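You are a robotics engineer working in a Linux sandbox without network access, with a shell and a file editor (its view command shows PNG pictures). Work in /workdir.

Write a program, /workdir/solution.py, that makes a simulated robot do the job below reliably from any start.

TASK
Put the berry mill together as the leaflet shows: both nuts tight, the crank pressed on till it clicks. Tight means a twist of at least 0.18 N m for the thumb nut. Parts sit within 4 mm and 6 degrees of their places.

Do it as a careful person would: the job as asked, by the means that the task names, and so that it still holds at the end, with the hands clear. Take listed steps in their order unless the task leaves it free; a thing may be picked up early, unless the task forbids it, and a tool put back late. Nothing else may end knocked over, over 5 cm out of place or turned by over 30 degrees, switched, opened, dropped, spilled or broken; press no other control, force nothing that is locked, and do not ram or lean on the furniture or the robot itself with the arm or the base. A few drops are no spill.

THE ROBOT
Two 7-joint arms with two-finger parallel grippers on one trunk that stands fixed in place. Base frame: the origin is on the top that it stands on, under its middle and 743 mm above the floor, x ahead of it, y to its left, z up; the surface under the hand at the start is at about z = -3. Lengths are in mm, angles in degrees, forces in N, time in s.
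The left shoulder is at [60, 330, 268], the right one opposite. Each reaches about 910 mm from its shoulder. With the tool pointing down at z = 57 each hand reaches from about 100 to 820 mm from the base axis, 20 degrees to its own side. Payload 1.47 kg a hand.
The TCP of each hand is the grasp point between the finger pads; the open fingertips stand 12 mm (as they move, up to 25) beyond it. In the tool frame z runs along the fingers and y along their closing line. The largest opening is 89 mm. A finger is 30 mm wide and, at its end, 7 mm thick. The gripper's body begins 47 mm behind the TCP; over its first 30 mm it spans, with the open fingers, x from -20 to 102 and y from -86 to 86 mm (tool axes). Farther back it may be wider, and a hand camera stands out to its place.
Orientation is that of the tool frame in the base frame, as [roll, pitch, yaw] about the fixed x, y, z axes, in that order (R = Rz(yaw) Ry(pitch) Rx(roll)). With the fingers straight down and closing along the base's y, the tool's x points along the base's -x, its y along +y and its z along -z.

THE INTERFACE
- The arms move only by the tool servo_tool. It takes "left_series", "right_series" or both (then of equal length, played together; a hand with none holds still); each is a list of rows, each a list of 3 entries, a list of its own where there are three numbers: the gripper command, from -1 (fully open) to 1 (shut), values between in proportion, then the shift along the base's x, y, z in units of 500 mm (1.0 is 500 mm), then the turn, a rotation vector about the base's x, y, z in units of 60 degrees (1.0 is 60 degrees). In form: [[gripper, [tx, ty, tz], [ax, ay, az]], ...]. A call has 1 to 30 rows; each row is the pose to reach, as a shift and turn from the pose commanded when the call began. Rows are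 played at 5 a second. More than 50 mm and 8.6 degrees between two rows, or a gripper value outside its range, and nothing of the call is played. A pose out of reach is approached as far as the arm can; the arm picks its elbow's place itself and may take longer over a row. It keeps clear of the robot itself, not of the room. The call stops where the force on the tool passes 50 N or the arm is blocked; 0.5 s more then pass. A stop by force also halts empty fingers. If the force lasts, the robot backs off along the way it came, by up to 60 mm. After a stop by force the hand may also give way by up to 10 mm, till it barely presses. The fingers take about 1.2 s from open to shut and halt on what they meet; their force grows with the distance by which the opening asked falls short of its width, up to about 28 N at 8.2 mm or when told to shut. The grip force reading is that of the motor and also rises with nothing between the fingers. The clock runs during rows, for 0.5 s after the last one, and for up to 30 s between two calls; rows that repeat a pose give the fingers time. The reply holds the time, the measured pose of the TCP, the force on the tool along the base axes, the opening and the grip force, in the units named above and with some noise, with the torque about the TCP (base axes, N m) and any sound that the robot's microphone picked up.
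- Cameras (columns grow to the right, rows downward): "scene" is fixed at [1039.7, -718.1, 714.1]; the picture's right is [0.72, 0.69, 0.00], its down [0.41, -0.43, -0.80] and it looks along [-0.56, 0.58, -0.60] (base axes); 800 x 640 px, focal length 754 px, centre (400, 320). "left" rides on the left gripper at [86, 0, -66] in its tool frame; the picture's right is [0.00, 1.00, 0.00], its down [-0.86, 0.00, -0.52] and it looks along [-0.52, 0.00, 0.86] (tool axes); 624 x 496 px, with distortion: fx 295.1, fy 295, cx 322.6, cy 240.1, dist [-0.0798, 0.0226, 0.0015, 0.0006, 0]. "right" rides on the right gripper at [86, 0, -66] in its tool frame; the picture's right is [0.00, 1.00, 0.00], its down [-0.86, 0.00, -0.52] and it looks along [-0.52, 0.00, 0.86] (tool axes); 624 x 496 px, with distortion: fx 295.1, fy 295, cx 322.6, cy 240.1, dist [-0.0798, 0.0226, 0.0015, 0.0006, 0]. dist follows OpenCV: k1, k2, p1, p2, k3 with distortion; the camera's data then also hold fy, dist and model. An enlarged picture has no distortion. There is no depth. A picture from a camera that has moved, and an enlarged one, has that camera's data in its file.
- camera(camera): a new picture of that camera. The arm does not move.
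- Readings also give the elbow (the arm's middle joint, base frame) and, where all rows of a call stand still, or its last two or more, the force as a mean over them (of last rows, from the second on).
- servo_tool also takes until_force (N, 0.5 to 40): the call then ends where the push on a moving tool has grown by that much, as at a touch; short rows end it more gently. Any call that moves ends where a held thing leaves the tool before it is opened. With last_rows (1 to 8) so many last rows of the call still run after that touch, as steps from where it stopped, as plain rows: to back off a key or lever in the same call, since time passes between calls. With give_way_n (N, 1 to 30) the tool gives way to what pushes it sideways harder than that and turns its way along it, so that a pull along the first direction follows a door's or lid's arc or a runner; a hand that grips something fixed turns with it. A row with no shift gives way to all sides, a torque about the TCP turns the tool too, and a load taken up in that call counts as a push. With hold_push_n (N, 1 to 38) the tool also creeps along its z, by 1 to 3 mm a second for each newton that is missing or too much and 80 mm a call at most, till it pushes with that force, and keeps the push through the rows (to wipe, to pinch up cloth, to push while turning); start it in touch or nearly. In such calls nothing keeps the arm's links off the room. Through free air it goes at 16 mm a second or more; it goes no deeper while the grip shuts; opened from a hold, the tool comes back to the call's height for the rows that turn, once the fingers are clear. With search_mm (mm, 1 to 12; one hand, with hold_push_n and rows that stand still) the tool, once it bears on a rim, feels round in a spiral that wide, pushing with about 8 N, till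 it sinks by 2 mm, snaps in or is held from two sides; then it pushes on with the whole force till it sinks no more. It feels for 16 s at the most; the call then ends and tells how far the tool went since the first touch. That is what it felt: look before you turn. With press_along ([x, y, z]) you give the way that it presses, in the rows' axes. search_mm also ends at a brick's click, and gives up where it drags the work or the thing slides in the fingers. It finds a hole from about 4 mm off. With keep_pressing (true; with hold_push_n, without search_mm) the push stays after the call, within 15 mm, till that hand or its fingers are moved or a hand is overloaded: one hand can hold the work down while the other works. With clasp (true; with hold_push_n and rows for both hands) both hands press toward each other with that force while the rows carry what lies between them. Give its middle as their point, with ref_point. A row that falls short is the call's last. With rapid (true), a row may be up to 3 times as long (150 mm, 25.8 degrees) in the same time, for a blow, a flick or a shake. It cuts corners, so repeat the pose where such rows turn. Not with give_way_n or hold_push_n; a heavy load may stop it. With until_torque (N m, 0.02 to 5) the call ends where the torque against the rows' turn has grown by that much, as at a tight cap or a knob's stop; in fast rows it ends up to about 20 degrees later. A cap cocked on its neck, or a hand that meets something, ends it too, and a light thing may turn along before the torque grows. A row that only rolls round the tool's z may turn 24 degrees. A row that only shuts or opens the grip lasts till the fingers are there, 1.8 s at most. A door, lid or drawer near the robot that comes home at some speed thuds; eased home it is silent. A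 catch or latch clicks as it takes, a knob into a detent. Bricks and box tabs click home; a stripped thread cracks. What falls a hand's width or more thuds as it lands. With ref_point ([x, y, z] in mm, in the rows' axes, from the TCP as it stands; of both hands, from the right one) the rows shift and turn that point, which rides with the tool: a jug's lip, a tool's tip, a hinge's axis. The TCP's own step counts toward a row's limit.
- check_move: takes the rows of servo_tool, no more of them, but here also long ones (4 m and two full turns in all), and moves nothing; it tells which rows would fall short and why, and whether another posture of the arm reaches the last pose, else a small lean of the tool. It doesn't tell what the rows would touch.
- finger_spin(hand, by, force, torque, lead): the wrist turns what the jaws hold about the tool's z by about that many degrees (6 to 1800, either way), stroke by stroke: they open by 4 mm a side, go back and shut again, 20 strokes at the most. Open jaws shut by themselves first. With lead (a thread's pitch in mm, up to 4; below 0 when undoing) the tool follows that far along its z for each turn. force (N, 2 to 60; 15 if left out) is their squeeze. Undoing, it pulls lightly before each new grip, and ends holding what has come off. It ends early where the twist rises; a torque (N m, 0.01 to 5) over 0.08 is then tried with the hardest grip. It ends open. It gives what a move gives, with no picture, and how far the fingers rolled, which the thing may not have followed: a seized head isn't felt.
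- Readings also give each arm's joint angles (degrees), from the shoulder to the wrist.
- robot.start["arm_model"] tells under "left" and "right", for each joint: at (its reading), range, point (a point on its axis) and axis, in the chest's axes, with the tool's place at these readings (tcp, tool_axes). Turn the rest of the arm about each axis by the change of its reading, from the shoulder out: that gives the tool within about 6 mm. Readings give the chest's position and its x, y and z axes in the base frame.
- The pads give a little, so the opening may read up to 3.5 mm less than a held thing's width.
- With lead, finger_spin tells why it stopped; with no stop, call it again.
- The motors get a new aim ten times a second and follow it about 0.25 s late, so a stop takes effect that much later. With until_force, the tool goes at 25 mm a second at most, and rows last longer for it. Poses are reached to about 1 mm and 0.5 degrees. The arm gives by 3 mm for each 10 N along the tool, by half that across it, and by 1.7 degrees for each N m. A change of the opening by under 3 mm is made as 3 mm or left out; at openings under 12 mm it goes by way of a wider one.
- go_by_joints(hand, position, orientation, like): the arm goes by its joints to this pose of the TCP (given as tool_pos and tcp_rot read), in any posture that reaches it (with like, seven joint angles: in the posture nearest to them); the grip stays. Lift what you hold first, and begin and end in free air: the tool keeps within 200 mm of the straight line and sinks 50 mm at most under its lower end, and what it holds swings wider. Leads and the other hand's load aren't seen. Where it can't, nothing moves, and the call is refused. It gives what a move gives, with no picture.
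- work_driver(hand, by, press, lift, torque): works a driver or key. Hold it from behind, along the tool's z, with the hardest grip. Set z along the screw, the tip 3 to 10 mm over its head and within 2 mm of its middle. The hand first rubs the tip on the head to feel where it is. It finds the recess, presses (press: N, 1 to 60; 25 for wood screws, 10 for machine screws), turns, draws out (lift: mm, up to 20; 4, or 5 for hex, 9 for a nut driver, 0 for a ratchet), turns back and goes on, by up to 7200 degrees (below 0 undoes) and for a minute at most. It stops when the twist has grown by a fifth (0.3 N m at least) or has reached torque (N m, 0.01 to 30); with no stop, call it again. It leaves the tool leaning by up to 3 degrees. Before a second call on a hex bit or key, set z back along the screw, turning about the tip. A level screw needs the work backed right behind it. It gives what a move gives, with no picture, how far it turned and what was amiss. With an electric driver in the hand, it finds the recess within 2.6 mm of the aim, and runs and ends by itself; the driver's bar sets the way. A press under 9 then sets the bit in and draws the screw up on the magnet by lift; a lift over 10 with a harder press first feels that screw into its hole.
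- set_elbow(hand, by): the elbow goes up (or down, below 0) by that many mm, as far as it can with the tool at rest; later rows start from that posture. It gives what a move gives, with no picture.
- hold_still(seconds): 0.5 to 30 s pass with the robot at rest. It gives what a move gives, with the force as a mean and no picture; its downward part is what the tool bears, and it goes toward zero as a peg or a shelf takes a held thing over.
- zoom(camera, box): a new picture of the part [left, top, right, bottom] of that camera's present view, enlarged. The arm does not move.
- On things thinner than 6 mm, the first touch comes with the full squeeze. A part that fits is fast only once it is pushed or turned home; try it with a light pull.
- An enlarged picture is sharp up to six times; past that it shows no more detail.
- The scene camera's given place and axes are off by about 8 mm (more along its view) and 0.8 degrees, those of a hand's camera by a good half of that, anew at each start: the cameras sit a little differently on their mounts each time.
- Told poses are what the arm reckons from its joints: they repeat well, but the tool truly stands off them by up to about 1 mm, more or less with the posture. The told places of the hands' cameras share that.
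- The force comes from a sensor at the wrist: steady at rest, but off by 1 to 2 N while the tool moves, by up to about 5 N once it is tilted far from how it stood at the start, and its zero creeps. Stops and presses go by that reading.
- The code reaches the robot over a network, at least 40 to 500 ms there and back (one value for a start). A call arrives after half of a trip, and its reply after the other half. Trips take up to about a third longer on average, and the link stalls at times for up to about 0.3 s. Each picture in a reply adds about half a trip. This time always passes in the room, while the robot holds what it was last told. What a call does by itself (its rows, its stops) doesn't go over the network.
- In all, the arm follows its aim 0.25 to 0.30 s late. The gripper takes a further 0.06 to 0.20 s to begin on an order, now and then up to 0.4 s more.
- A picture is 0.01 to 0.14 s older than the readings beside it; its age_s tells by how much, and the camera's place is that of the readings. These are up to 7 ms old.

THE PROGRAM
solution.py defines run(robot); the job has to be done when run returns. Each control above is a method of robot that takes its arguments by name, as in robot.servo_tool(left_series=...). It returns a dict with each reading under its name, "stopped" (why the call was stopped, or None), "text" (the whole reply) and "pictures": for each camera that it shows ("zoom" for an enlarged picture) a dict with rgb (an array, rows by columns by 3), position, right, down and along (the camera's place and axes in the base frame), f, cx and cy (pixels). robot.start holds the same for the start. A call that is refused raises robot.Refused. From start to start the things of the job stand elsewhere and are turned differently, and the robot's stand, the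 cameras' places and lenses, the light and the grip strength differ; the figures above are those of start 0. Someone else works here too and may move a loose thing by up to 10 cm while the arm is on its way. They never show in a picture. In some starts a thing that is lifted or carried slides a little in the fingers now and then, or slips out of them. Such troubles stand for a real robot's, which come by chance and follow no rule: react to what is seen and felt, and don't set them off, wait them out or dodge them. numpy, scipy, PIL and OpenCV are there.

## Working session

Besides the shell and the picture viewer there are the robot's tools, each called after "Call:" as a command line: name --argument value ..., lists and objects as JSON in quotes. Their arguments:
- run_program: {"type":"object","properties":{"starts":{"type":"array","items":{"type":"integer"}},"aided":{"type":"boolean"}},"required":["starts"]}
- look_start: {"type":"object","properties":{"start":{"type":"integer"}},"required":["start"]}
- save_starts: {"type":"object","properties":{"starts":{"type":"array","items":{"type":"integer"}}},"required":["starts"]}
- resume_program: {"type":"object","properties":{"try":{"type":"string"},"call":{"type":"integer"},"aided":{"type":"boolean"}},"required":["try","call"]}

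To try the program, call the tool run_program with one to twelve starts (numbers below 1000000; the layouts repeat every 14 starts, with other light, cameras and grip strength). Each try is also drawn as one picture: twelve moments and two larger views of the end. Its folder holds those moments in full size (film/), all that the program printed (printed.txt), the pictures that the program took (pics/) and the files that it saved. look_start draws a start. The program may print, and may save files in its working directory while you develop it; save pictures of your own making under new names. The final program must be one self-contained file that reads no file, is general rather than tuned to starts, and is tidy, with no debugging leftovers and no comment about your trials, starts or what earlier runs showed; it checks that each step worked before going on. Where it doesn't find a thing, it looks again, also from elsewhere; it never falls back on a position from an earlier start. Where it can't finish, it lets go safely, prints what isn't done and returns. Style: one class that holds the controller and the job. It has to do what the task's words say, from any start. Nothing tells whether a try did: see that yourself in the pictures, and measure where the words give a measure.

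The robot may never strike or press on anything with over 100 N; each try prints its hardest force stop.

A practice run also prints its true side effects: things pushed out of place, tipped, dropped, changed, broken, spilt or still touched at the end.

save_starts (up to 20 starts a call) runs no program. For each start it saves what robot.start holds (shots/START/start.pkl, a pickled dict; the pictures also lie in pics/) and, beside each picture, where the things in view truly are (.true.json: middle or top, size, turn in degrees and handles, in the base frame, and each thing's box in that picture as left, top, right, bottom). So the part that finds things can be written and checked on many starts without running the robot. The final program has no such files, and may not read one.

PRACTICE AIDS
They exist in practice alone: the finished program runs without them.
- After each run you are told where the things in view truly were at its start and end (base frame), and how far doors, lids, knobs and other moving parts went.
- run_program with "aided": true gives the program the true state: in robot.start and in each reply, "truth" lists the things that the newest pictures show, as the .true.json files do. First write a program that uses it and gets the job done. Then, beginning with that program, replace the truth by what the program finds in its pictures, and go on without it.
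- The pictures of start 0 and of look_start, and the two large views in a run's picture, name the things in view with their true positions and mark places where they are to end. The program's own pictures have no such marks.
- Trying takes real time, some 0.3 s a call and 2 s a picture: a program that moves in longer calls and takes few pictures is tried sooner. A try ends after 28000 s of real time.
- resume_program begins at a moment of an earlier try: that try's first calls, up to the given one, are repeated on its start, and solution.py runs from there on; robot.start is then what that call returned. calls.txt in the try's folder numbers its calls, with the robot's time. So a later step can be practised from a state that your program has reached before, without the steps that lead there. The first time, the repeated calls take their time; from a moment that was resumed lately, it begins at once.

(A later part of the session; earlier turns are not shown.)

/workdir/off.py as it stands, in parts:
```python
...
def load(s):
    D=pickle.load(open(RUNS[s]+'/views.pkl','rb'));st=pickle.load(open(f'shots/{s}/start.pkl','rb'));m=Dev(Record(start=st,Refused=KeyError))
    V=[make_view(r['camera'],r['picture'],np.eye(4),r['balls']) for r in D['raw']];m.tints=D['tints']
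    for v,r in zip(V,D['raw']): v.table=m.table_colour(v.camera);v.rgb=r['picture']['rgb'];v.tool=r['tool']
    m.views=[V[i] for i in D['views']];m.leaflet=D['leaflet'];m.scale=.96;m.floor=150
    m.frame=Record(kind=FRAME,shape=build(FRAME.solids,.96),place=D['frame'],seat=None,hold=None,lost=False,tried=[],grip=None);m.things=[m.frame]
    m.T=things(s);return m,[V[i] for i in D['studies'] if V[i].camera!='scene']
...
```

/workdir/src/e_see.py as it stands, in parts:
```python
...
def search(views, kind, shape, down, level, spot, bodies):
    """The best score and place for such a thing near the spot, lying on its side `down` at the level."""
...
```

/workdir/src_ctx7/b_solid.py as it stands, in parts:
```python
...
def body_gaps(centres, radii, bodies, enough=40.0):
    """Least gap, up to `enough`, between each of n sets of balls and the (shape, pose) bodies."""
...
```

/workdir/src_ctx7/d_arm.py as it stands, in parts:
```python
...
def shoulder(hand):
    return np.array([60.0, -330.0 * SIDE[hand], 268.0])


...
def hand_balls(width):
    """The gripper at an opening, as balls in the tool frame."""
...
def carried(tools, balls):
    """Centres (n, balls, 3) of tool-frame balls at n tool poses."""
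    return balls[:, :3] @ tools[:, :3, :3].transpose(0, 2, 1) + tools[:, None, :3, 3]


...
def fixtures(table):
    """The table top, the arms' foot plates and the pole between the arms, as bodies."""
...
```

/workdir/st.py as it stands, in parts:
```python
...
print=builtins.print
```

```bash
cd /workdir && cat src/h_handle.py
```

```text
    # ---------------------------------------------------------- planning
    # A way is a chain of tool poses with an opening and a cost; a way that works also has a hand and postures.

    def sized(self, p):
        """A pose given in the parts' nominal sizes, at this mill's scale."""
        return pose(p[:3, 3] * self.scale, p[:3, :3])

    def hold_of(self, grip, twin=0):
        """The tool's pose in the part's frame for a grip."""
        back = fingertip(grip.width * self.scale) * grip.rotation[:, 2]
        return turn(Z, twin) @ pose(grip.tips * self.scale - back, grip.rotation)

    def grip_in_use(self, thing):
        """The grip as the part now lies in the fingers."""
        tips = inverse(thing.hold) @ shift(z=fingertip(thing.grip.width * self.scale))
        return Record(rotation=tips[:3, :3], tips=tips[:3, 3] / self.scale, width=thing.grip.width, cost=0.0)

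    def spread(self, grip, play):
        return min(grip.width * self.scale + play, WIDEST)

    def hand_gaps(self, chains, opening, bodies, enough=10.0):
        """The room that the gripper has to spare along each chain."""
        balls = hand_balls(opening)
        gaps = body_gaps(carried(chains.reshape(-1, 4, 4), balls), 1.1 * balls[:, 3] - 0.35, bodies, enough)
        return gaps.reshape(len(chains), -1).min(1)

    def free_ways(self, hand, ways, bodies, least=0.5, partner=None):
        """Those of the ways that the hand can follow with `least` room to spare, the cheapest first."""
        clear = []
        for opening in {way.opening for way in ways}:
            some = [way for way in ways if way.opening == opening]
            chains = np.array([way.chain for way in some])
            stretch = np.linalg.norm(chains[..., :3, 3] - WRIST * chains[..., :3, 2] - shoulder(hand), axis=2).max(1)
            near = np.flatnonzero((stretch < FULL_STRETCH) & (chains[..., 2, 2].max(1) < 0.3))
            for i, room in zip(near, self.hand_gaps(chains[near], opening, bodies, least + 8) if len(near) else ()):
                if room > least:
                    lean, cramp = 1 + chains[i, :, 2, 2].max(), np.clip(150 - chains[i, :, 0, 3].min(), 0, 120)
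                    some[i].cost += (least + 8 - room) / 16 + 2.5 * lean + cramp / 40
                    clear.append(some[i])
        if not clear:
            return []
        costs, postures = self.postures(hand, np.array([way.chain for way in clear]), bodies, partner)
        for way, cost, joints in zip(clear, costs, postures):
            way.cost, way.joints, way.hand = way.cost + cost, joints, hand
        return cheapest(way for way in clear if np.isfinite(way.cost))

    def ways_to_take(self, hand, thing, place, grips, without=(), after=()):
        """Ways to the thing at a place and off with it: as the hand came, or out of the frame as the part went in."""
        kind, ways = thing.kind, []
        corners = apply(inverse(self.frame.place) @ place, thing.shape.corners) / self.scale
        in_frame = (np.abs(corners[:, :2]) < (97, 72)).all(1).any()
        exits = np.subtract(kind.way[-2::-1], kind.way[-1]) @ self.frame.place[:3, :3].T
        for grip, twin in itertools.product(grips, kind.twins):
            at = place @ self.hold_of(grip, twin)
            cost = grip.cost + 0.7 * thing.tried.count(grip) + 0.3 * self.parked(hand)
            for play, back, extra in ((26, 120, 0.0), (12, 120, 0.7), (12, 80, 2.0)):
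                start = moved(at @ shift(z=-back), back * max(0.8 + at[2, 2], 0) * Z)
                chain = [start, at @ shift(z=-60), at @ shift(z=-25), at] + [at @ move for move in after]
                chain += [moved(at, offset) for offset in exits] if in_frame else [moved(at, 20 * Z), start]
                ways.append(Record(thing=thing, grip=grip, chain=np.array(chain),
                                   opening=self.spread(grip, play), cost=cost + extra))
        return self.free_ways(hand, ways, self.bodies(thing, *without) + [(thing.shape, place)])

    def ways_to_put(self, hand, kind, grips, paths, bodies, after=(), least=0.5):
        """Ways to lead a part along one of the paths, each with its `places`, and to let go of it there."""
        ways = []
        for grip, twin in itertools.product(grips, kind.twins):
            hold = self.hold_of(grip, twin)
            for path in paths:
                chain = path.places @ hold
                chain = np.concatenate([chain, chain[-1] @ np.array([*after, shift(z=-60)])])
                ways.append(Record(path=path, grip=grip, twin=twin, chain=chain, opening=self.spread(grip, 5),
                                   cost=path.cost))
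        return self.free_ways(hand, ways, bodies, least)

    def ways_to_fit(self, thing, seats, mill, around, hands=HANDS, grips=None):
        """Ways to set the part into one of the seats; `mill` and `around` are bodies, the frame the first."""
        kind, points, paths = thing.kind, skin(thing.shape), []
        for seat in seats:
            places = np.array([mill[0][1] @ self.sized(shift(*offset) @ seat) for offset in kind.way])
            if body_gaps(carried(places, points), np.zeros(len(points)), around[1:]).min() > 4:
                paths.append(Record(seat=seat, places=places, cost=apart(seat, np.eye(4))[1] / 60))
        return cheapest(way for hand in hands for way in self.ways_to_put(
            hand, kind, grips or kind.grips, paths, mill + around, kind.after, -1.5 if grips else 0.5))

    def ways_to_fit_now(self, thing, seats, without=(), **choice):
        return self.ways_to_fit(thing, seats, solid(self.mill()), self.bodies(thing, *self.mill(), *without), **choice)

    def ways_to_fetch(self, thing, place, puts):
        """Ways to take the thing at a place with a hand and a grip that suit one of the ways to put it."""
        ways = []
        for hand in HANDS:
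            costs = {put.grip: put.cost for put in puts[::-1] if put.hand == hand}
            for way in self.ways_to_take(hand, thing, place, costs):
                way.cost += costs[way.grip]
                ways.append(way)
        return cheapest(ways)

    def flips(self, thing):
        """How often the thing has to be turned over before it lies as it should."""
        return min(thing.kind.faces, key=lambda face: min(
            (thing.place @ turn(Z, twin))[2, :3] @ face[0] for twin in thing.kind.twins))[1]

    def free_spots(self, thing):
        """Spots on the table with room for the thing, out of the work's way; near and roomy ones first."""
        spots = plan_grid((400, 0, self.table + 12), 9, 45.0)
        spots = spots[[inside(self.outline, spot) > thing.shape.radius + 30 for spot in spots]]
        gaps = body_gaps(spots[:, None], [thing.shape.radius], self.bodies(thing)[1:], 70.0)
        wanted = (gaps > 18) & (body_gaps(spots[:, None], [thing.shape.radius], self.keep_clear) > 0)
        costs = (np.linalg.norm(spots - thing.place[:3, 3], axis=1) / 300 - gaps / 35
                 + np.linalg.norm(spots - (400, 0, 0), axis=1) / 200)
        return spots[wanted][np.argsort(costs[wanted])]

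    def ways_to_pinch(self, thing, place):
        return cheapest(way for hand in HANDS for way in self.ways_to_take(hand, thing, place, thing.kind.pinches))

    def ways_to_lay(self, thing, takes, down):
        """Yields ways to lay the thing on its side `down` with one of the takes' grips, each with its `take`."""
        kind, bodies = thing.kind, self.bodies(thing)
        takes = {(take.hand, take.grip): take for take in takes[::-1]}
        handy = sorted(takes.values(), key=lambda take: take.cost - 4 * max(
            self.hold_of(take.grip, twin)[:3, 2] @ down for twin in kind.twins))
        for spot in self.free_spots(thing)[:45]:
            goals = [resting(thing.shape, down, yaw, spot, self.table)
                     for yaw in np.arange(0, 360 / len(kind.twins) if abs(down[2]) == 1 else 360, 30)]
            paths = [Record(goal=goal, places=np.array([moved(goal, lift * Z) for lift in (110, 50, 3)]), cost=0.0)
                     for goal in goals]
            ways = [way for hand in HANDS for way in self.ways_to_put(
                hand, kind, [take.grip for take in handy if take.hand == hand][:12], paths, bodies)]
            for way in ways:
                way.take = takes[way.hand, way.grip]
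                way.cost += way.take.cost
            yield from cheapest({way.path: way for way in cheapest(ways)[::-1]}.values())

    def way_to_lay(self, thing, takes, puts=None, most_flips=2):
        """A way to lay the thing on the table with one of the takes' grips, or None.
        With puts, it has to lie so that it can be turned over further, or picked up for one of them."""
        def leads_on(place, flips):
            if flips:
                return self.way_to_lay(thing, self.ways_to_pinch(thing, place), None, flips - 1)
            return any(fetch.cost < 9 for fetch in self.ways_to_fetch(thing, place, puts))

        for down, flips in sorted(thing.kind.faces, key=lambda face: face[1]):
            ways = self.ways_to_lay(thing, takes, down) if flips <= most_flips else ()
            for way in itertools.islice(ways, 20 if flips else None):
                if not puts or leads_on(way.path.goal, flips):
                    return way
        return None

    def ways_to_press(self, site, bodies, hub=84.0):
        """Ways for one hand's shut fingers to the crank's hub, each with a `brace` for the other hand opposite."""
        def ways(hand, x, partner):
            side, found = np.sign(x), []
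            for lean, tilt in itertools.product((*FAN, 60, -60), (0, 20, 40)):
                at = (site @ self.sized(shift(x, -21, 99.6)) @ turn(X, lean) @ shift(14 * side)
                      @ facing_down(90 + 90 * side, tilt) @ shift(15, 0, (2 if tilt else 9) - fingertip(0)))
                found.append(Record(chain=np.array([at @ shift(z=-90), at]), opening=0.0, cost=tilt / 40))
            return self.free_ways(hand, found, bodies, partner=partner)

        pushes = []
        for hand in HANDS:
            for push in ways(hand, hub + 27, column(other(hand)))[:3]:
                for brace in ways(other(hand), -80, self.figure(hand, push.joints[-1]))[:1]:
                    push.brace, push.cost = brace, max(push.cost, brace.cost)
                    pushes.append(push)
        return cheapest(pushes)

    # ----------------------------------------------- taking and putting

    def follow(self, way, slack):
        """Shifts a way onto its thing as that is seen now; breaks off if it has moved too far for that."""
        before = way.thing.place
        self.sight(way.hand, way.thing, slack)
        if max(apart(before, way.thing.place)) > 2 * slack:
            raise RuntimeError(f"the {way.thing.kind.name} has been moved")
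        way.chain = way.thing.place @ inverse(before) @ way.chain

    def reach_for(self, way):
        """From the start of a way, closes the fingers on its thing."""
        hand, thing = way.hand, way.thing
        self.check_neighbours(hand)
        self.follow(way, 7.0)
        self.way_out[hand] = [way.chain[0]]
        self.glide(hand, way.chain[1])
        self.follow(way, 3.0)
        self.way_out[hand] = [way.chain[1], way.chain[0]]
        if self.glide(hand, way.chain[3], until_force=8):
            thing.tried.append(way.grip)
            self.miss(thing, "stopped the open fingers")
        self.follow(way, 2.5)
        self.set_grip(hand, 0)
        thing.tried.append(way.grip)
        if not -4.5 < self.width(hand) - way.grip.width * self.scale < 2.5:
            self.set_grip(hand, way.opening)
            self.miss(thing, "is not between the fingers as it should be")

    def take(self, ways):
        """Picks up a part by one of the ways; returns the hand."""
        way = self.begin(ways)
        hand, thing = way.hand, way.thing
        self.reach_for(way)
        thing.grip, thing.hold = way.grip, inverse(self.hold_of(way.grip))
        self.load[hand], self.way_out[hand] = thing, list(way.chain[4:])
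        if self.glide(hand, way.chain[4], until_force=9):
            self.release(hand)
            if thing.kind is NUT and thing.seats:
                self.note_seated(thing)
            raise RuntimeError(f"the {thing.kind.name} is stuck")
        self.withdraw(hand)
        self.check_hold(hand)
        return hand

    def release(self, hand):
        """Opens the fingers as far as there is room and draws them off the part."""
        thing, chain = self.load[hand], np.array([[self.aim[hand], self.aim[hand] @ shift(z=-25)]])
        roomy = [play for play in (16, 10) if self.hand_gaps(chain, self.spread(thing.grip, play), self.bodies()) > 1]
        self.load[hand], self.way_out[hand] = None, [self.aim[hand] @ shift(z=-60)]
        self.set_grip(hand, self.spread(thing.grip, max(roomy, default=5)))
        self.withdraw(hand)

    def lay(self, way):
        """Sets the held part on the table."""
        hand, thing = self.begin([way]).hand, self.load[way.hand]
        goal = way.path.goal @ turn(Z, way.twin)
        at = goal @ inverse(thing.hold)
        self.way_out[hand] = [way.chain[0]]
        self.glide(hand, moved(at, 60 * Z))
        if not self.touch(hand, moved(at, 8 * Z), force=4):
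            self.touch(hand, moved(at, -5 * Z), speed=12)
        self.release(hand)
        thing.place = goal
        self.sight(hand, thing, 6.0)

    def set_down(self, hand):
        """Frees a hand of what it holds."""
        thing = self.load[hand]
        self.feel_hold(hand)
        way = self.way_to_lay(thing, [Record(hand=hand, grip=self.grip_in_use(thing), cost=0.0),
                                      Record(hand=hand, grip=thing.grip, cost=5.0)])
        if way is None:
            raise RuntimeError(f"there is no place to set the {thing.kind.name} down")
        self.lay(way)

    def lower(self, hand):
        """Where no better way is left: lowers what the hand holds till it rests on something, and lets go."""
        if self.load[hand]:
            self.touch(hand, moved(self.aim[hand], (self.table - self.aim[hand][2, 3]) * Z), force=4)
            self.release(hand)

    def relay(self, thing, puts=None):
        """Lays a loose thing in a better place or on a better side; tells whether there is a way to do that."""
        flips, takes = self.flips(thing), self.ways_to_pinch(thing, thing.place)
        for most_flips in range(max(flips - 1, 0), flips + 1):
            way = puts and self.way_to_lay(thing, takes, puts, most_flips) or self.way_to_lay(thing, takes, None, most_flips)
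            if way:
                self.take([way.take])
                self.lay(way)
                return True
        return False
```

```bash
cd /workdir && cat src/i_job.py && cat src/z_run.py
```

```text
    # ------------------------------------------------ a site for the frame

    def strain(self, site, limit):
        """The cost of the hardest step with the frame at the site; inf if that is over the limit."""
        around = self.room + solid(thing for thing in self.things if thing.kind in dict(IN_CRADLE))
        parts = [next(thing for thing in self.things if thing.kind is kind) for kind, _ in STEPS]
        mill = [(self.frame.shape, site)] + [
            (part.shape, site @ self.sized(seats[len(seats) // 2])) for part, (_, seats) in zip(parts, STEPS)]
        hardest = 0.0
        for step in (0, *range(len(STEPS), 0, -1)):
            ways = (self.ways_to_press(site, mill + around) if step == len(STEPS)
                    else self.ways_to_fit(parts[step], STEPS[step][1], mill[:step + 1], around))
            if not ways or ways[0].cost > limit:
                return np.inf
            hardest = max(hardest, ways[0].cost)
        return hardest

    def sweep_of(self, site):
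        """The frame's base at places along its way to the site."""
        base = build([box((-100, 100), (-75, 75), (0, 120), BROWN)], self.scale)
        return [(base, blend(self.frame.place, site, share)) for share in np.linspace(1, 0, 7, endpoint=False)]

    def in_the_way(self, things, bodies, room):
        return [thing for thing in things for points in [apply(thing.place, skin(thing.shape))]
                if body_gaps(points[None], np.zeros(len(points)), bodies)[0] < room]

    def choose_site(self):
        """A place to which the frame is easily drawn and where the work is easily done, or None."""
        start, space = self.frame.place, build(WORK_SPACE, self.scale)
        fixed = self.room[1:] + solid(thing for thing in self.things if thing.kind is CRADLE)
        rim = skin(build([box((-100, 100), (-75, 75), (4, 5), BROWN)], self.scale))
        room = min(body_gaps(apply(start, rim)[None], np.zeros(len(rim)), fixed)[0] - 1, 15)
        sites = []
        for offset, yaw in itertools.product(plan_grid((0, 0, 0), 7, 50.0), range(-180, 180, 20)):
            site = moved(start @ turn(Z, yaw), offset)
            if 250 < site[0, 3] < 750 and abs(site[1, 3]) < 400 and inside(self.outline, site[:3, 3]) > 150:
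                swept = self.sweep_of(site)
                if body_gaps(carried(np.array([p for _, p in swept]), rim), np.zeros(len(rim)), fixed).min() > room:
                    sites.append((np.linalg.norm(offset) / 150 + abs(yaw) / 60, swept + [(space, site)]))
        best, least, spare = None, np.inf, 40
        for effort, swept in sorted(sites, key=lambda pair: pair[0]):
            site, effort = swept[-1][1], effort + 0.5 * len(self.in_the_way(self.loose(), swept, 8))
            if spare and least - effort > 1.5:
                total = effort + self.strain(site, min(least - effort, HARDEST - 1))
                spare -= best is not None
                if total < least:
                    best, least = site, total
            elif not spare:
                break
        return best

    def drag(self, site):
        """Draws the frame, which is too heavy to lift, toward the site by one of its walls."""
        frame, ways = self.frame, []
        distance, angle = apart(frame.place, site)
        for share, hand in itertools.product((1.0, 0.5), HANDS):
            goal = blend(frame.place, site, share * min(1, 200 / (distance + 1), 60 / (angle + 1)))
            beyond = goal @ turn(Z, np.clip(gap(frame.place, goal)[5], -8, 8))
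            places = [blend(frame.place, goal, part) for part in (0, 0.25, 0.5, 0.75)] + [beyond, goal]
            options = []
            for grip in FRAME.grips:
                hold = self.hold_of(grip)
                at = frame.place @ hold
                chain = [moved(at @ shift(z=-60), 50 * Z), at @ shift(z=-60), at @ shift(z=-25), at]
                chain += [moved(place @ hold, 4 * Z) for place in places] + [goal @ hold, goal @ hold @ shift(z=-70)]
                options.append(Record(thing=frame, grip=grip, goal=goal, chain=np.array(chain),
                                      opening=self.spread(grip, 26), cost=6 * (1 - share)))
            ways += self.free_ways(hand, options, self.bodies(frame))
        way = self.begin(cheapest(ways))
        self.reach_for(way)
        if not self.glide(way.hand, *way.chain[4:7], speed=70, wait=0):
            self.glide(way.hand, *way.chain[7:-1], speed=70)
        self.set_grip(way.hand, way.opening)
        self.way_out[way.hand] = [self.aim[way.hand] @ shift(z=-70)]
        self.place_at(frame, self.tool(way.hand) @ inverse(self.hold_of(way.grip)))
        self.withdraw(way.hand)
        self.find_again(frame)

    def place_frame(self):
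        """Sees to it that the frame stands where the hands can do every step."""
        site, space = None, build(WORK_SPACE, self.scale)
        for _ in range(10):
            if self.strain(self.frame.place, HARDEST) <= HARDEST:
                self.keep_clear = [(space, self.frame.place)]
                return
            if site is None or max(apart(site, self.frame.place)) < 6:
                site = self.choose_site()
            if site is None:
                break
            self.keep_clear = self.sweep_of(site) + [(space, site)]
            for thing in self.in_the_way(self.loose(), self.keep_clear[:-1], 14):
                if thing.kind not in dict(IN_CRADLE):
                    self.relay(thing, self.ways_to_fit(thing, thing.kind.seats, [(self.frame.shape, site)], self.room))
            self.drag(site)
        raise RuntimeError("the frame cannot be brought to a place where it can be worked on")

    # ---------------------------------------------------------- the steps

    def fetch(self, kind, seats):
        """Picks up a part of the kind so that it can be fitted, moving it or others first if need be."""
        parts = [thing for thing in self.loose() if thing.kind is kind]
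        for _ in range(5):
            puts = self.ways_to_fit_now(parts[0], seats, parts)
            ways = cheapest(way for part in parts for way in self.ways_to_fetch(part, part.place, puts))
            if ways:
                return self.take(ways)
            if not (puts and any(self.relay(part, puts) for part in sorted(parts, key=self.flips))):
                self.make_room(parts[0], None if puts else seats)
        raise RuntimeError(f"the {kind.name} cannot be picked up for fitting")

    def make_room(self, part, seats):
        """Moves away a loose thing that keeps the hands from the seats or, without seats, from the part."""
        def opens(without):
            if seats:
                return self.ways_to_fit_now(part, seats, without)
            return any(self.ways_to_take(hand, part, part.place, part.kind.pinches, without) for hand in HANDS)

        spot = (self.frame if seats else part).place[:3, 3]
        others = sorted((thing for thing in self.loose() if thing is not part),
                        key=lambda thing: np.linalg.norm(thing.place[:3, 3] - spot))
        singly = (thing for thing in others if opens([thing]))
        jointly = (thing for count, thing in enumerate(others, 1) if opens(others[:count]))
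        if not any(self.relay(thing) for thing in itertools.chain(singly, jointly)):
            raise RuntimeError(f"the hands cannot get at the {part.kind.name} or its seat")

    def insert(self, hand, seats):
        """Leads the held part into one of the seats, by sight and at the last by touch."""
        thing, kind = self.load[hand], self.load[hand].kind
        way = self.begin(way for grip in (self.grip_in_use(thing), thing.grip)
                         for way in self.ways_to_fit_now(thing, seats, hands=[hand], grips=[grip]))

        def sighted():
            self.sight(hand, self.frame, 3.0)
            self.check_hold(hand)
            return np.array([self.frame.place @ self.sized(shift(*offset) @ way.path.seat) @ turn(Z, way.twin)
                             @ inverse(thing.hold) for offset in kind.way])

        chain = sighted()
        for aside in (0, 0, 0) if kind.search else (0, -1.5, 1.5, -3, 3):
            self.way_out[hand] = [chain[0]]
            self.glide(hand, chain[1], speed=70)
            chain = sighted() @ shift(x=aside)
            for step in range(1, len(chain) - 1):
                if self.touch(hand, chain[step], force=4):
                    break
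                self.way_out[hand].insert(0, chain[step])
            else:
                if self.feel_in(hand, chain[-1], unit((chain[-1] - chain[-2])[:3, 3])):
                    return
            self.withdraw(hand)
        raise RuntimeError(f"the {kind.name} does not go into its seat")

    def feel_in(self, hand, goal, inward):
        """The last of a part's way, groping about if it stands on the seat's rim; tells whether it went in."""
        kind = self.load[hand].kind
        for push in (0, kind.search) if kind.search else (0,):
            self.touch(hand, moved(goal, kind.feel * inward), speed=12)
            if push:
                self.glide(hand, self.aim[hand], wait=3, hold_push_n=push, search_mm=4, press_along=inward.tolist())
            if (goal - self.unloaded(hand))[:3, 3] @ inward < 3 and (kind is not NUT or self.start_thread(hand)):
                if kind is PAN:
                    self.touch(hand, moved(self.aim[hand], -10 * Z - 3 * inward), speed=8)
                    self.touch(hand, moved(self.aim[hand], 0.5 * Z + 5 * inward), speed=5)
                return True
        return False

    def start_thread(self, hand):
        """Gives the held nut half a turn on its stud; tells whether it then withstands a light pull."""
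        start = self.aim[hand]
        self.glide(hand, start @ turn(Z, STROKE), speed=200, hold_push_n=3)
        self.glide(hand, self.aim[hand])
        if self.touch(hand, moved(self.aim[hand], 5 * Z), speed=8):
            return True
        self.glide(hand, moved(start, 5 * Z), speed=200)
        return False

    def put_in(self, kind, seats):
        """Sets a part of the kind into one of the seats; returns that part."""
        hand = self.fetch(kind, seats)
        part, self.load[hand].seats = self.load[hand], seats
        self.insert(hand, seats)
        self.release(hand)
        if kind is NUT:
            self.note_seated(part)
        elif not self.check_seat(part, hand):
            raise RuntimeError(f"the {kind.name} is not in its seat")
        return part

    def tighten(self, nut):
        """Turns a nut down its stud, stroke by stroke, till it is tight on its cap."""
        way = self.begin(cheapest(way for hand in HANDS for way in self.ways_to_take(
            hand, nut, nut.place, NUT.grips, after=NUT.after)))
        self.reach_for(way)
        hand, start = way.hand, self.aim[way.hand]
        for _ in range(22):
            reply = self.call("finger_spin", hand=hand, by=STROKE, force=15, torque=NUT_TORQUE, lead=1.0)
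            self.aim[hand], self.opening[hand] = self.tool(hand), self.width(hand)
            self.way_out[hand] = [self.aim[hand] @ shift(z=-60)]
            if "torque asked for" in (reply["stopped"] or ""):
                break
            start = pose((start[:3, 3] + self.aim[hand][:3, 3]) / 2, start[:3, :3])
            start[2, 3] = self.aim[hand][2, 3] - 0.2
            self.glide(hand, start @ turn(Z, STROKE / 2), start, speed=230)
        else:
            self.miss(nut, "does not get tight")
        self.withdraw(hand)
        self.check_seat(nut, hand)
        self.note_seated(nut)
        if nut.lost or nut.seat[2, 3] > nut.seats[0][2, 3] + 4:
            raise RuntimeError("the nut is not down on its cap")

    def fit(self, kind, seats):
        """Does what is left of one of the leaflet's steps."""
        part = next((part for part in self.mill() if part.seats is seats), None) or self.put_in(kind, seats)
        if kind is NUT:
            self.tighten(part)

    def begin_press(self, pushes):
        """Brings both hands to the start of one of the pushes, in whichever order that works; returns that push."""
        for push in pushes[:3]:
            for first, second in itertools.permutations((push.brace, push)):
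                with contextlib.suppress(RuntimeError):
                    self.begin([first])
                    self.begin([second], alone=False)
                    return push
        raise RuntimeError("the hands find no free way to press the crank on")

    def press_crank(self):
        """Presses the crank on till it clicks, while the other hand holds the frame from the far side."""
        crank = next(part for part in self.things if part.kind is CRANK)
        push = self.begin_press(self.ways_to_press(self.frame.place, self.bodies(), crank.seat[0, 3]))
        brace, axis = push.brace, self.frame.place[:3, 0]
        self.heard.clear()
        for way, toward in ((brace, axis), (push, -axis)):
            self.way_out[way.hand] = [way.chain[1], way.chain[0]]
            self.glide(way.hand, way.chain[1] @ shift(z=-45))
            if self.touch(way.hand, way.chain[1], force=5):
                raise RuntimeError("the fingers do not get beside the mill")
            if not self.touch(way.hand, moved(way.chain[1], (24 + crank.kind.play[0]) * toward), speed=10):
                raise RuntimeError("the fingers do not meet the mill")
        for force in (8, 14, 20, 26, 32, 38, 38):
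            if not self.clicked():
                self.glide(push.hand, self.aim[push.hand], wait=5, hold_push_n=force, press_along=(-axis).tolist())
        self.withdraw(push.hand)
        self.withdraw(brace.hand)
        if not self.clicked():
            raise RuntimeError("the crank has not clicked")

    def clicked(self):
        return any(word in sound for sound in self.heard for word in ("snap", "click"))

    # ------------------------------------------------------ the whole job

    def free_hands(self):
        for hand in HANDS:
            self.withdraw(hand)
            if self.load[hand]:
                self.set_down(hand)

    def persist(self, step, *arguments, attempts=10):
        """Does a step; after a mishap, frees the hands, finds what was lost and tries again."""
        for _ in range(attempts):
            try:
                self.free_hands()
                for thing in self.things:
                    if thing.lost:
                        self.find_again(thing)
                return step(*arguments)
            except self.mishaps as mishap:
                print(f"Trouble: {mishap}.")
        raise RuntimeError("a step keeps failing")

    def stand_clear(self):
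        """Lets go of everything, safely, and folds the arms away."""
        for hand in HANDS:
            with contextlib.suppress(*self.mishaps):
                self.free_hands()
            with contextlib.suppress(*self.mishaps):
                self.lower(hand)
        for hand in [*self.rest] * 2:
            with contextlib.suppress(*self.mishaps):
                self.make_way_for(other(hand))

    def build_mill(self):
        to_do = [f"fitting the {kind.name}" for kind, _ in STEPS] + ["pressing the crank on"]
        try:
            self.survey()
            self.persist(self.place_frame, attempts=5)
            for kind, seats in STEPS:
                self.persist(self.fit, kind, seats)
                to_do.pop(0)
            self.persist(self.press_crank, attempts=4)
            to_do.pop(0)
        except self.mishaps as trouble:
            print(f"Giving up: {trouble}.")
        finally:
            self.stand_clear()
            print("Not done: " + ", ".join(to_do) + "." if to_do else "The mill is put together.")


def run(robot):
    MillBuilder(robot).build_mill()
```

```bash
cd /workdir && export OMP_NUM_THREADS=1 OPENBLAS_NUM_THREADS=1 && cat st.py && python - <<'E'
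import pickle,re
d=pickle.load(open('runs/030_start0/probe.pkl','rb'))
print(len(d))
from collections import Counter
c=Counter()
for col,z,h,t,poses,text in d:
    m=re.search(r'\(row (\d+): ([^;)]*)',text)
    c[m.group(2) if m else text[:60]]+=1
print(c)
print(d[0][:4],d[0][5])
print(set((x[0] if not hasattr(x[0],'__len__') else tuple(x[0]),x[1],x[3]) for x in d))
print(sorted(set(x[2] for x in d)))
E
```

```text
exec(open('solution.py').read())
import types
def state(path):
    st,pics=Un(open(path,'rb')).load()
    m=MillBuilder.__new__(MillBuilder);m.__dict__.update(st);m.robot=types.SimpleNamespace(start={'pictures':pics});m.views=[]
    return m
print=builtins.print
96
Counter({"the arm would meet the robot's body": 43, 'the arm would meet the other arm': 22, 'joint 2, 7 at its end (1 is at the shoulder': 9, 'joint 2, 4 at its end (1 is at the shoulder': 8, 'joint 1 at its end (1 is at the shoulder': 4, 'joint 4 at its end (1 is at the shoulder': 4, 'joint 7 at its end (1 is at the shoulder': 2, 'joint 1, 7 at its end (1 is at the shoulder': 2, 'joint 1, 2 at its end (1 is at the shoulder': 1, 'joint 4, 7 at its end (1 is at the shoulder': 1})
('left', 25, 0, 0) right hand would fall short: row 21, 22, 23, 24, 25, 26, 27, 28, 29 (row 21: the arm would meet the robot's body; short by 7.0 mm and 0.0 degrees; no clear posture reaches the last pose from here)
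{(('r', 'i', 'g', 'h', 't'), 110, 0), (('r', 'i', 'g', 'h', 't'), 25, -25), (('r', 'i', 'g', 'h', 't'), 110, 35), (('r', 'i', 'g', 'h', 't'), 25, 0), (('r', 'i', 'g', 'h', 't'), 25, 35), (('l', 'e', 'f', 't'), 110, -25), (('l', 'e', 'f', 't'), 110, 0), (('l', 'e', 'f', 't'), 25, -25), (('r', 'i', 'g', 'h', 't'), 110, -25), (('l', 'e', 'f', 't'), 110, 35), (('l', 'e', 'f', 't'), 25, 0), (('l', 'e', 'f', 't'), 25, 35)}
[0, 45, 90, 135, 180, 225, 270, 315]
```

```bash
cd /workdir && export OMP_NUM_THREADS=1 OPENBLAS_NUM_THREADS=1 && cat > t60.py <<'E'
exec(open('st.py').read())
import pickle,re
d=pickle.load(open('runs/030_start0/probe.pkl','rb'))
balls=hand_balls(80)
fx=fixtures(-3)
for col,z,h,t,poses,text in d:
    m=re.search(r'\(row (\d+): ([^;)]*)',text)
    if not m or "robot's body" not in m.group(2): continue
    sh=re.search(r'short by ([\d.]+) mm',text)
    n=int(m.group(1))-1
    P=np.array(poses)
    c=carried(P,balls)
    ax=shoulder(col)[:2]
    out=[]
    for k in (max(n-1,0),n):
        r=np.linalg.norm(c[k,:,:2]-ax,axis=1)-balls[:,3]
        i=r.argmin()
        g=body_gaps(c[k][None],balls[:,3],fx[1:3],80.)[0]
        out.append(f"r={r[i]:5.0f} z={c[k,i,2]:4.0f} ball={balls[i,:3].round()} foot={g:4.0f}")
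    print(col[0],z,h,t,'row',n+1,sh.group(1),P[n,:2,3].round(),'|',out[0],'|',out[1][:7])
E
python t60.py
```

```text
l 25 0 0 row 21 7.0 [144. 230.] | r=   84 z= 109 ball=[ 94.   0. -84.] foot=   9 | r=   78
l 25 0 -25 row 23 10.0 [134. 242.] | r=   77 z=  19 ball=[12. 44. 12.] foot=   9 | r=   69
l 25 45 0 row 18 10.0 [158. 213.] | r=   77 z=  90 ball=[  0.  74. -65.] foot=  19 | r=   70
l 25 45 35 row 21 10.0 [144. 230.] | r=   71 z=  78 ball=[  0.  74. -65.] foot=   7 | r=   64
l 25 180 0 row 21 7.0 [144. 230.] | r=   85 z=  90 ball=[  0. -74. -65.] foot=   9 | r=   78
l 25 225 0 row 18 10.0 [158. 213.] | r=   77 z=  90 ball=[  0. -74. -65.] foot=  19 | r=   70
l 25 225 -25 row 20 10.0 [148. 225.] | r=   72 z=  84 ball=[  0. -74. -65.] foot=  10 | r=   65
l 25 270 0 row 20 9.0 [148. 225.] | r=   74 z= 109 ball=[ 94.   0. -84.] foot=  29 | r=   68
l 25 270 -25 row 23 4.0 [134. 242.] | r=   69 z= 141 ball=[ 94.   0. -84.] foot=  15 | r=   62
l 25 315 0 row 16 8.0 [168. 202.] | r=   61 z= 109 ball=[ 94.   0. -84.] foot=  46 | r=   53
l 25 315 -25 row 22 8.0 [139. 236.] | r=   60 z= 141 ball=[ 94.   0. -84.] foot=  35 | r=   52
l 110 0 0 row 23 7.0 [134. 242.] | r=   72 z= 175 ball=[  0.  74. -65.] foot=  69 | r=   65
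l 110 45 0 row 19 9.0 [153. 219.] | r=   70 z= 175 ball=[  0.  74. -65.] foot=  80 | r=   62
l 110 45 35 row 21 4.0 [144. 230.] | r=   71 z= 163 ball=[  0.  74. -65.] foot=  67 | r=   64
l 110 225 0 row 19 9.0 [153. 219.] | r=   70 z= 175 ball=[  0. -74. -65.] foot=  80 | r=   62
l 110 225 -25 row 21 9.0 [144. 230.] | r=   65 z= 169 ball=[  0. -74. -65.] foot=  67 | r=   58
r 25 0 0 row 15 8.0 [ 172. -196.] | r=  121 z= 109 ball=[ 94.   0. -84.] foot=  45 | r=  114
r 25 0 35 row 10 6.0 [ 197. -167.] | r=  119 z= 163 ball=[   0.  -44. -169.] foot=  69 | r=  112
r 25 0 -25 row 23 10.0 [ 134. -242.] | r=   77 z=  19 ball=[ 12. -44.  12.] foot=   9 | r=   69
r 25 45 0 row 15 8.0 [ 172. -196.] | r=   68 z= 109 ball=[ 94.   0. -84.] foot=  53 | r=   61
r 25 45 35 row 5 4.0 [ 221. -138.] | r=  112 z=  40 ball=[ 94.   0. -84.] foot=  35 | r=  105
r 25 45 -25 row 22 8.0 [ 139. -236.] | r=   60 z= 141 ball=[ 94.   0. -84.] foot=  35 | r=   52
r 25 90 -25 row 23 4.0 [ 134. -242.] | r=   69 z= 141 ball=[ 94.   0. -84.] foot=  15 | r=   62
r 25 180 0 row 15 5.0 [ 172. -196.] | r=  125 z=  90 ball=[  0.  74. -65.] foot=  45 | r=  118
r 25 180 35 row 23 10.0 [ 134. -242.] | r=   76 z=  22 ball=[-12.  44.  12.] foot=   8 | r=   69
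r 25 225 0 row 15 6.0 [ 172. -196.] | r=  121 z= 119 ball=[-44.   6. -94.] foot=  76 | r=  114
r 25 225 35 row 28 10.0 [ 110. -271.] | r=   73 z=  22 ball=[-12.  44.  12.] foot=   9 | r=   67
r 25 225 -25 row 8 5.0 [ 206. -156.] | r=  124 z= 175 ball=[   0.    0. -166.] foot=  80 | r=  117
r 25 270 0 row 15 6.0 [ 172. -196.] | r=  130 z= 119 ball=[-44.  -6. -94.] foot=  58 | r=  122
r 25 270 35 row 25 5.0 [ 124. -253.] | r=   67 z=  22 ball=[-12. -44.  12.] foot=   3 | r=   59
r 25 315 0 row 15 6.0 [ 172. -196.] | r=  100 z=  90 ball=[  0. -74. -65.] foot=  38 | r=   92
r 25 315 35 row 21 10.0 [ 144. -230.] | r=   71 z=  78 ball=[  0. -74. -65.] foot=   7 | r=   64
r 25 315 -25 row 16 6.0 [ 168. -202.] | r=   92 z=  84 ball=[  0. -74. -65.] foot=  30 | r=   84
r 110 0 -25 row 24 10.0 [ 129. -248.] | r=   69 z= 104 ball=[ 12. -44.  12.] foot=  62 | r=   62
r 110 45 0 row 16 10.0 [ 168. -202.] | r=   61 z= 194 ball=[ 94.   0. -84.] foot=  80 | r=   53
r 110 45 -25 row 22 7.0 [ 139. -236.] | r=   60 z= 226 ball=[ 94.   0. -84.] foot=  80 | r=   52
r 110 90 -25 row 25 7.0 [ 124. -253.] | r=   55 z= 226 ball=[ 94.   0. -84.] foot=  48 | r=   49
r 110 180 35 row 24 10.0 [ 129. -248.] | r=   69 z= 107 ball=[-12.  44.  12.] foot=  63 | r=   61
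r 110 225 35 row 29 10.0 [ 105. -276.] | r=   67 z= 107 ball=[-12.  44.  12.] foot=  53 | r=   61
r 110 270 35 row 25 4.0 [ 124. -253.] | r=   67 z= 107 ball=[-12. -44.  12.] foot=  49 | r=   59
r 110 315 0 row 19 9.0 [ 153. -219.] | r=   70 z= 175 ball=[  0. -74. -65.] foot=  80 | r=   62
r 110 315 35 row 21 4.0 [ 144. -230.] | r=   71 z= 163 ball=[  0. -74. -65.] foot=  67 | r=   64
r 110 315 -25 row 19 9.0 [ 153. -219.] | r=   70 z= 169 ball=[  0. -74. -65.] foot=  76 | r=   63
```

```bash
cd /workdir && cat sh.sh lg.sh && cat src/x_log.py && cat src/x_chaos.py && grep -n "Trouble\|chaos" runs/029_start0/dev.txt | cut -c1-150 | head -30
```

```text
#!/bin/bash
# sh.sh RUN_startS PATTERN NTH BEFORE AFTER : short log excerpt
f=runs/$1/dev.txt; n=$(grep -n "$2" $f | sed -n "${3}p" | cut -d: -f1)
sed -n "$((n-$4)),$((n+$5))p" $f | sed -E "s/ q \[[^]]*\]//; s/sup \[[^]]*\] //; s/\{'until_f': ([0-9.]+)\}/uf\1/; s/stopped in row [0-9]+ \([a-z ]+\): //; s/, /,/g" | cut -c1-${6:-130}
#!/bin/bash
# lg.sh RUN : short digest of each start's log
for d in $(ls -d runs/$1_start* | sort -t t -k3 -n); do echo "## $d"; grep -E "^(== end|Trouble|Giving|Not done|The mill|SITE|LAY|[A-Za-z]*Error|.*REFUSED)|FAIL" $d/dev.txt | grep -v "^sight.*FAIL" | uniq -c | sed 's/^ *1 //; s/^ *//' | cut -c1-${2:-130}; done
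import traceback,resource,sys
class Log(Dev):
    T=None;nchk=0
    def call(s,control,**k):
        s.ncall=getattr(s,'ncall',0)+1;t=time.time()
        if s.now['time_s']-getattr(s,'tstep',0)>900: s.tstep=s.now['time_s'];raise TimeoutError('step too long')
        try: r=MillBuilder.call(s,control,**k)
        except s.robot.Refused as e: print(s.ncall,'REFUSED',control,e,np.round(k.get('position',0)),np.round(k.get('like',0)));raise
        except RuntimeError: s.line(control,k,s.now);raise
        s.simt=getattr(s,'simt',0)+time.time()-t
        if control!='zoom': s.line(control,k,r)
        return r
    def line(s,control,k,r):
        h=k.get('hand') or ('left' if 'left_series' in k else 'right')
        print(' .',s.ncall,control[:5],{a[:7]:(np.round(b,1).tolist() if isinstance(b,list) else b) for a,b in k.items() if 'series' not in a and a not in('position','orientation','like','hand')} or '','STOP' if r['stopped'] else '',h[0],r[h+'_tool_pos'],'F',r[h+'_force'],'w',r[h+'_grip_width'],'q',np.round(r[h+'_joint angles']).astype(int).tolist(),'DEV%d'%np.abs(s.joints(h)-k['like']).max() if 'like' in k and np.abs(s.joints(h)-k['like']).max()>6 else '',[l.split('; the commanded')[0].replace('the force on the tool changed by as much as was asked','touch') for l in r['text'].split('\n') if not l.startswith(('left','right','time','chest','stops so','fingers rolled','strokes'))] or '')
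    def look(s,camera,*a):
        v=MillBuilder.look(s,camera,*a);p=dict(s.now['pictures']['zoom']);p['rgb']=cv2.imencode('.png',p['rgb'])[1]
        s.lastraw=dict(camera=camera,picture=p,mount=s.mounts[camera],balls=np.vstack([s.figure(h,loaded=False) for h in HANDS]),table=v.table,truth=s.now.get('truth'),tool={h:s.tool(h) for h in HANDS},width={h:s.width(h) for h in HANDS},call=s.ncall)
        v.raw=s.lastraw;return v
    def err(s,kind,place):
        c=apply(place,build(kind.solids,s.scale).middle);T=[t for t in s.lastraw['truth'] or [] if NAMES.get(t['name']) is kind]
        if not T: return f'at {c.round(1)}'
        t=min(T,key=lambda t:np.linalg.norm(c-t['centre']));ax=place[:3,0]
        dy=(bearing(ax)-t['yaw']+45)%90-45
        return f"err {(c-t['centre']).round(1)} yaw {dy:.1f} tilt {t['tilt']}"
    def keep(s,tag,kind,before,after,without=None,**more):
        os.makedirs('chk',exist_ok=True);s.nchk+=1
        pickle.dump(dict(tag=tag,raw=s.lastraw,kind=kind.name,before=before,after=after,scale=s.scale,table=s.table,leaf=(s.leaflet.place,s.leaflet.scale),others=[(t.kind.name,t.place) for t in s.things if t is not without and not t.lost],**more),open(f'chk/{s.nchk:03}.pkl','wb'));return f'#{s.nchk}'
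    def wrap(s,name,hand,thing,*a):
        b=thing.place;SC.clear();res='ok'
        try: return getattr(MillBuilder,name)(s,hand,*a)
        except RuntimeError as e: res='FAIL '+str(e);raise
        finally: print(name,s.keep(name,thing.kind,b,thing.place,thing,hand=hand),thing.kind.name,res,'moved %.1f %.1f'%apart(b,thing.place),'sup',np.round(SC.get('sup',[]),2).tolist()[-6:],'agr',np.round(SC.get('agr',[0])[-1],2),s.err(thing.kind,thing.place))
    def sight(s,h,t,sp): return s.wrap('sight',h,t,t,sp)
    def check_hold(s,h): return s.wrap('check_hold',h,s.load[h])
    def go_round(s,*a):
        for h in MillBuilder.go_round(s,*a):
            if getattr(s,'seating',None): t=s.seating;SC.clear()
            try: yield h
            finally:
                if getattr(s,'seating',None): print('seatview',s.keep('seat',t.kind,t.place,t.place,t),'lost',t.lost,s.off(t))
    def off(s,t): return gap(np.eye(4),inverse(s.frame.place@s.sized(t.seats[len(t.seats)//2]))@t.place).round(1)
    def check_seat(s,t,h=None):
        s.seating=t
        try: r=MillBuilder.check_seat(s,t,h)
        finally: s.seating=None
        print('check_seat',t.kind.name,'ok' if r else 'FAIL','sup',np.round(SC.get('sup',[]),2).tolist()[-6:],'off',s.off(t),s.err(t.kind,t.place));return r
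    def check_neighbours(s,h):
        SC.clear()
        try: MillBuilder.check_neighbours(s,h)
        finally: print('neigh',s.keep('neigh',FRAME,s.frame.place,s.frame.place),[round(float(a),2) for a,b in SC.get('agr',[]) if b>.8])
    def candidates(s,kind,view,spot,*a):
        r=MillBuilder.candidates(s,kind,view,spot,*a)
        if view not in s.views: print('close',s.keep('close',kind,pose(spot),r[0].place if r else pose(spot),level=a[0]),kind.name,[(round(float(x.rating),2),x.flips) for x in r[:4]],s.err(kind,r[0].place) if r else spot.round())
        return r
    def examine(s,kind,guess,d):
        r=MillBuilder.examine(s,kind,guess,d)
        if r.place is not None and (d or r.rating<SURE): print('examine',s.keep('exam',kind,guess,r.place),kind.name,'%.2f'%r.rating,s.err(kind,r.place),'up',r.place[2,:3].round(2),'bottom %.1f'%(bottom(build(kind.solids,s.scale),r.place)-s.table))
        return r
    def start_thread(s,h): r=MillBuilder.start_thread(s,h);print('thread',r);return r
    def stamp(s,*a): print('==',*a,'| call',getattr(s,'ncall',0),'t',s.now['time_s'],'real',int(time.time()-s.t0),'sim',int(getattr(s,'simt',0)),'cpu',int(time.process_time()),'MB',resource.getrusage(0).ru_maxrss//1024)
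    def dump(s):
        st={k:v for k,v in s.__dict__.items() if k not in('robot','now','views','lastraw','mishaps')};st['now']={k:v for k,v in s.now.items() if k!='pictures'}
        os.makedirs('st',exist_ok=True);Pk(open(f'st/{getattr(s,"ncall",0)}.pkl','wb')).dump((st,{c:{k:(v if k!='rgb' else np.zeros(v.shape[:2]+(0,))) for k,v in p.items()} for c,p in s.robot.start['pictures'].items()}))
    def persist(s,step,*a,**k):
        s.tstep=s.now['time_s']
        if step.__name__ not in('find_part','look_around'): s.stamp(step.__name__,a[0].name if a else '');s.dump()
        return MillBuilder.persist(s,step,*a,**k)
    def calibrate(s,*a):
        MillBuilder.calibrate(s,*a);print('calib table %.1f scale %.3f'%(s.table,s.scale),s.err(FRAME,s.frame.place),[(t['foot_top_z'][0],t['size'][0]/200) for t in s.lastraw['truth'] or [] if t['name']=='mill frame'])
    def begin(s,ways,**k):
        w=MillBuilder.begin(s,ways,**k);print('begin',w.hand,'cost %.1f'%w.cost,'open %.0f'%w.opening,'z',w.chain[-1][:3,2].round(2));return w
    def choose_site(s):
        r=MillBuilder.choose_site(s);print(f'SITE {s.frame.place[:2,3].round()},{bearing(s.frame.place[:3,0]):.0f}->'+(f'{r[:2,3].round()},{bearing(r[:3,0]):.0f}' if r is not None else 'none'));return r
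    def lay(s,w): print('LAY',s.load[w.hand].kind.name,w.path.goal[:3,3].round(),w.path.goal[2,:3].round(1));MillBuilder.lay(s,w)
KINDS={k.name:k for k in [*NAMES.values(),FULL_CRADLE]}
class Pk(pickle.Pickler):
    def persistent_id(s,o):
        if o is Record: return ('R',)
        if type(o) is list:
            for i,(k,se) in enumerate(STEPS):
                if o is se: return ('s',i)
        if type(o) is Record:
            for k in KINDS.values():
                if o is k: return ('k',k.name)
                if o in k.pinches: return ('g',k.name,k.pinches.index(o))
class Un(pickle.Unpickler):
    def persistent_load(s,p): return Record if p[0]=='R' else STEPS[p[1]][1] if p[0]=='s' else KINDS[p[1]] if p[0]=='k' else KINDS[p[1]].pinches[p[2]]
SC={}
_refine,_agreement=refine,agreement
def refine(*a,**k):
    r=_refine(*a,**k);SC.setdefault('sup',[]).append(r[1]);return r
def agreement(*a,**k):
    r=_agreement(*a,**k);SC.setdefault('agr',[]).append(r);return r
_print=print;M=[]
def print(*a):
    _print(*a)
    if M and str(a[0]).startswith('Trouble'):
        M[0].dump()
        if not isinstance(sys.exception(),RuntimeError): _print(traceback.format_exc())
def run(robot):
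    m=Log(robot);m.t0=time.time();M.append(m)
    try: m.build_mill()
    except Exception: print(traceback.format_exc());builtins.print('CRASH')
    m.stamp('end')

class Log(Log):
    def tighten(s,nut): pass
    def press_crank(s): pass
    def check_hold(s,h):
        t=s.load[h]
        if not hasattr(t,'dropped'):
            t.dropped=1;rng=np.random.default_rng(int(abs(s.aim[h][0,3])*10));a=s.aim[h]
            most=6 if 'roller' in t.kind.name else 20 if t.kind in(PAN,HOPPER) else 35
            goal=a@nudge(np.r_[0,0,0,rng.uniform(-most,most,2),rng.uniform(-25,25)]);goal=moved(goal,np.r_[rng.uniform(-15,15,2),-rng.uniform(0,25)])
            if s.free_ways(h,[Record(chain=goal[None],opening=s.width(h)+8,cost=0.)],s.bodies()): s.glide(h,goal,until_force=8)
            print('CHAOS',t.kind.name);s.load[h]=None;s.set_grip(h,min(s.width(h)+10,89));s.glide(h,a);s.miss(t,'was dropped')
        return super().check_hold(h)
71:Trouble: the pan was dropped.
127:Trouble: the short roller was dropped.
181:Trouble: the long roller was dropped.
232:Trouble: the cap was dropped.
255:Trouble: the cap was dropped.
437:Trouble: the nut was dropped.
491:Trouble: the nut was dropped.
566:Trouble: the hands cannot get at the nut or its seat.
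567:Trouble: the hands cannot get at the nut or its seat.
568:Trouble: the hands cannot get at the nut or its seat.
569:Trouble: the hands cannot get at the nut or its seat.
570:Trouble: the hands cannot get at the nut or its seat.
571:Trouble: the hands cannot get at the nut or its seat.
572:Trouble: the hands cannot get at the nut or its seat.
573:Trouble: the hands cannot get at the nut or its seat.
574:Trouble: the hands cannot get at the nut or its seat.
575:Trouble: the hands cannot get at the nut or its seat.
```

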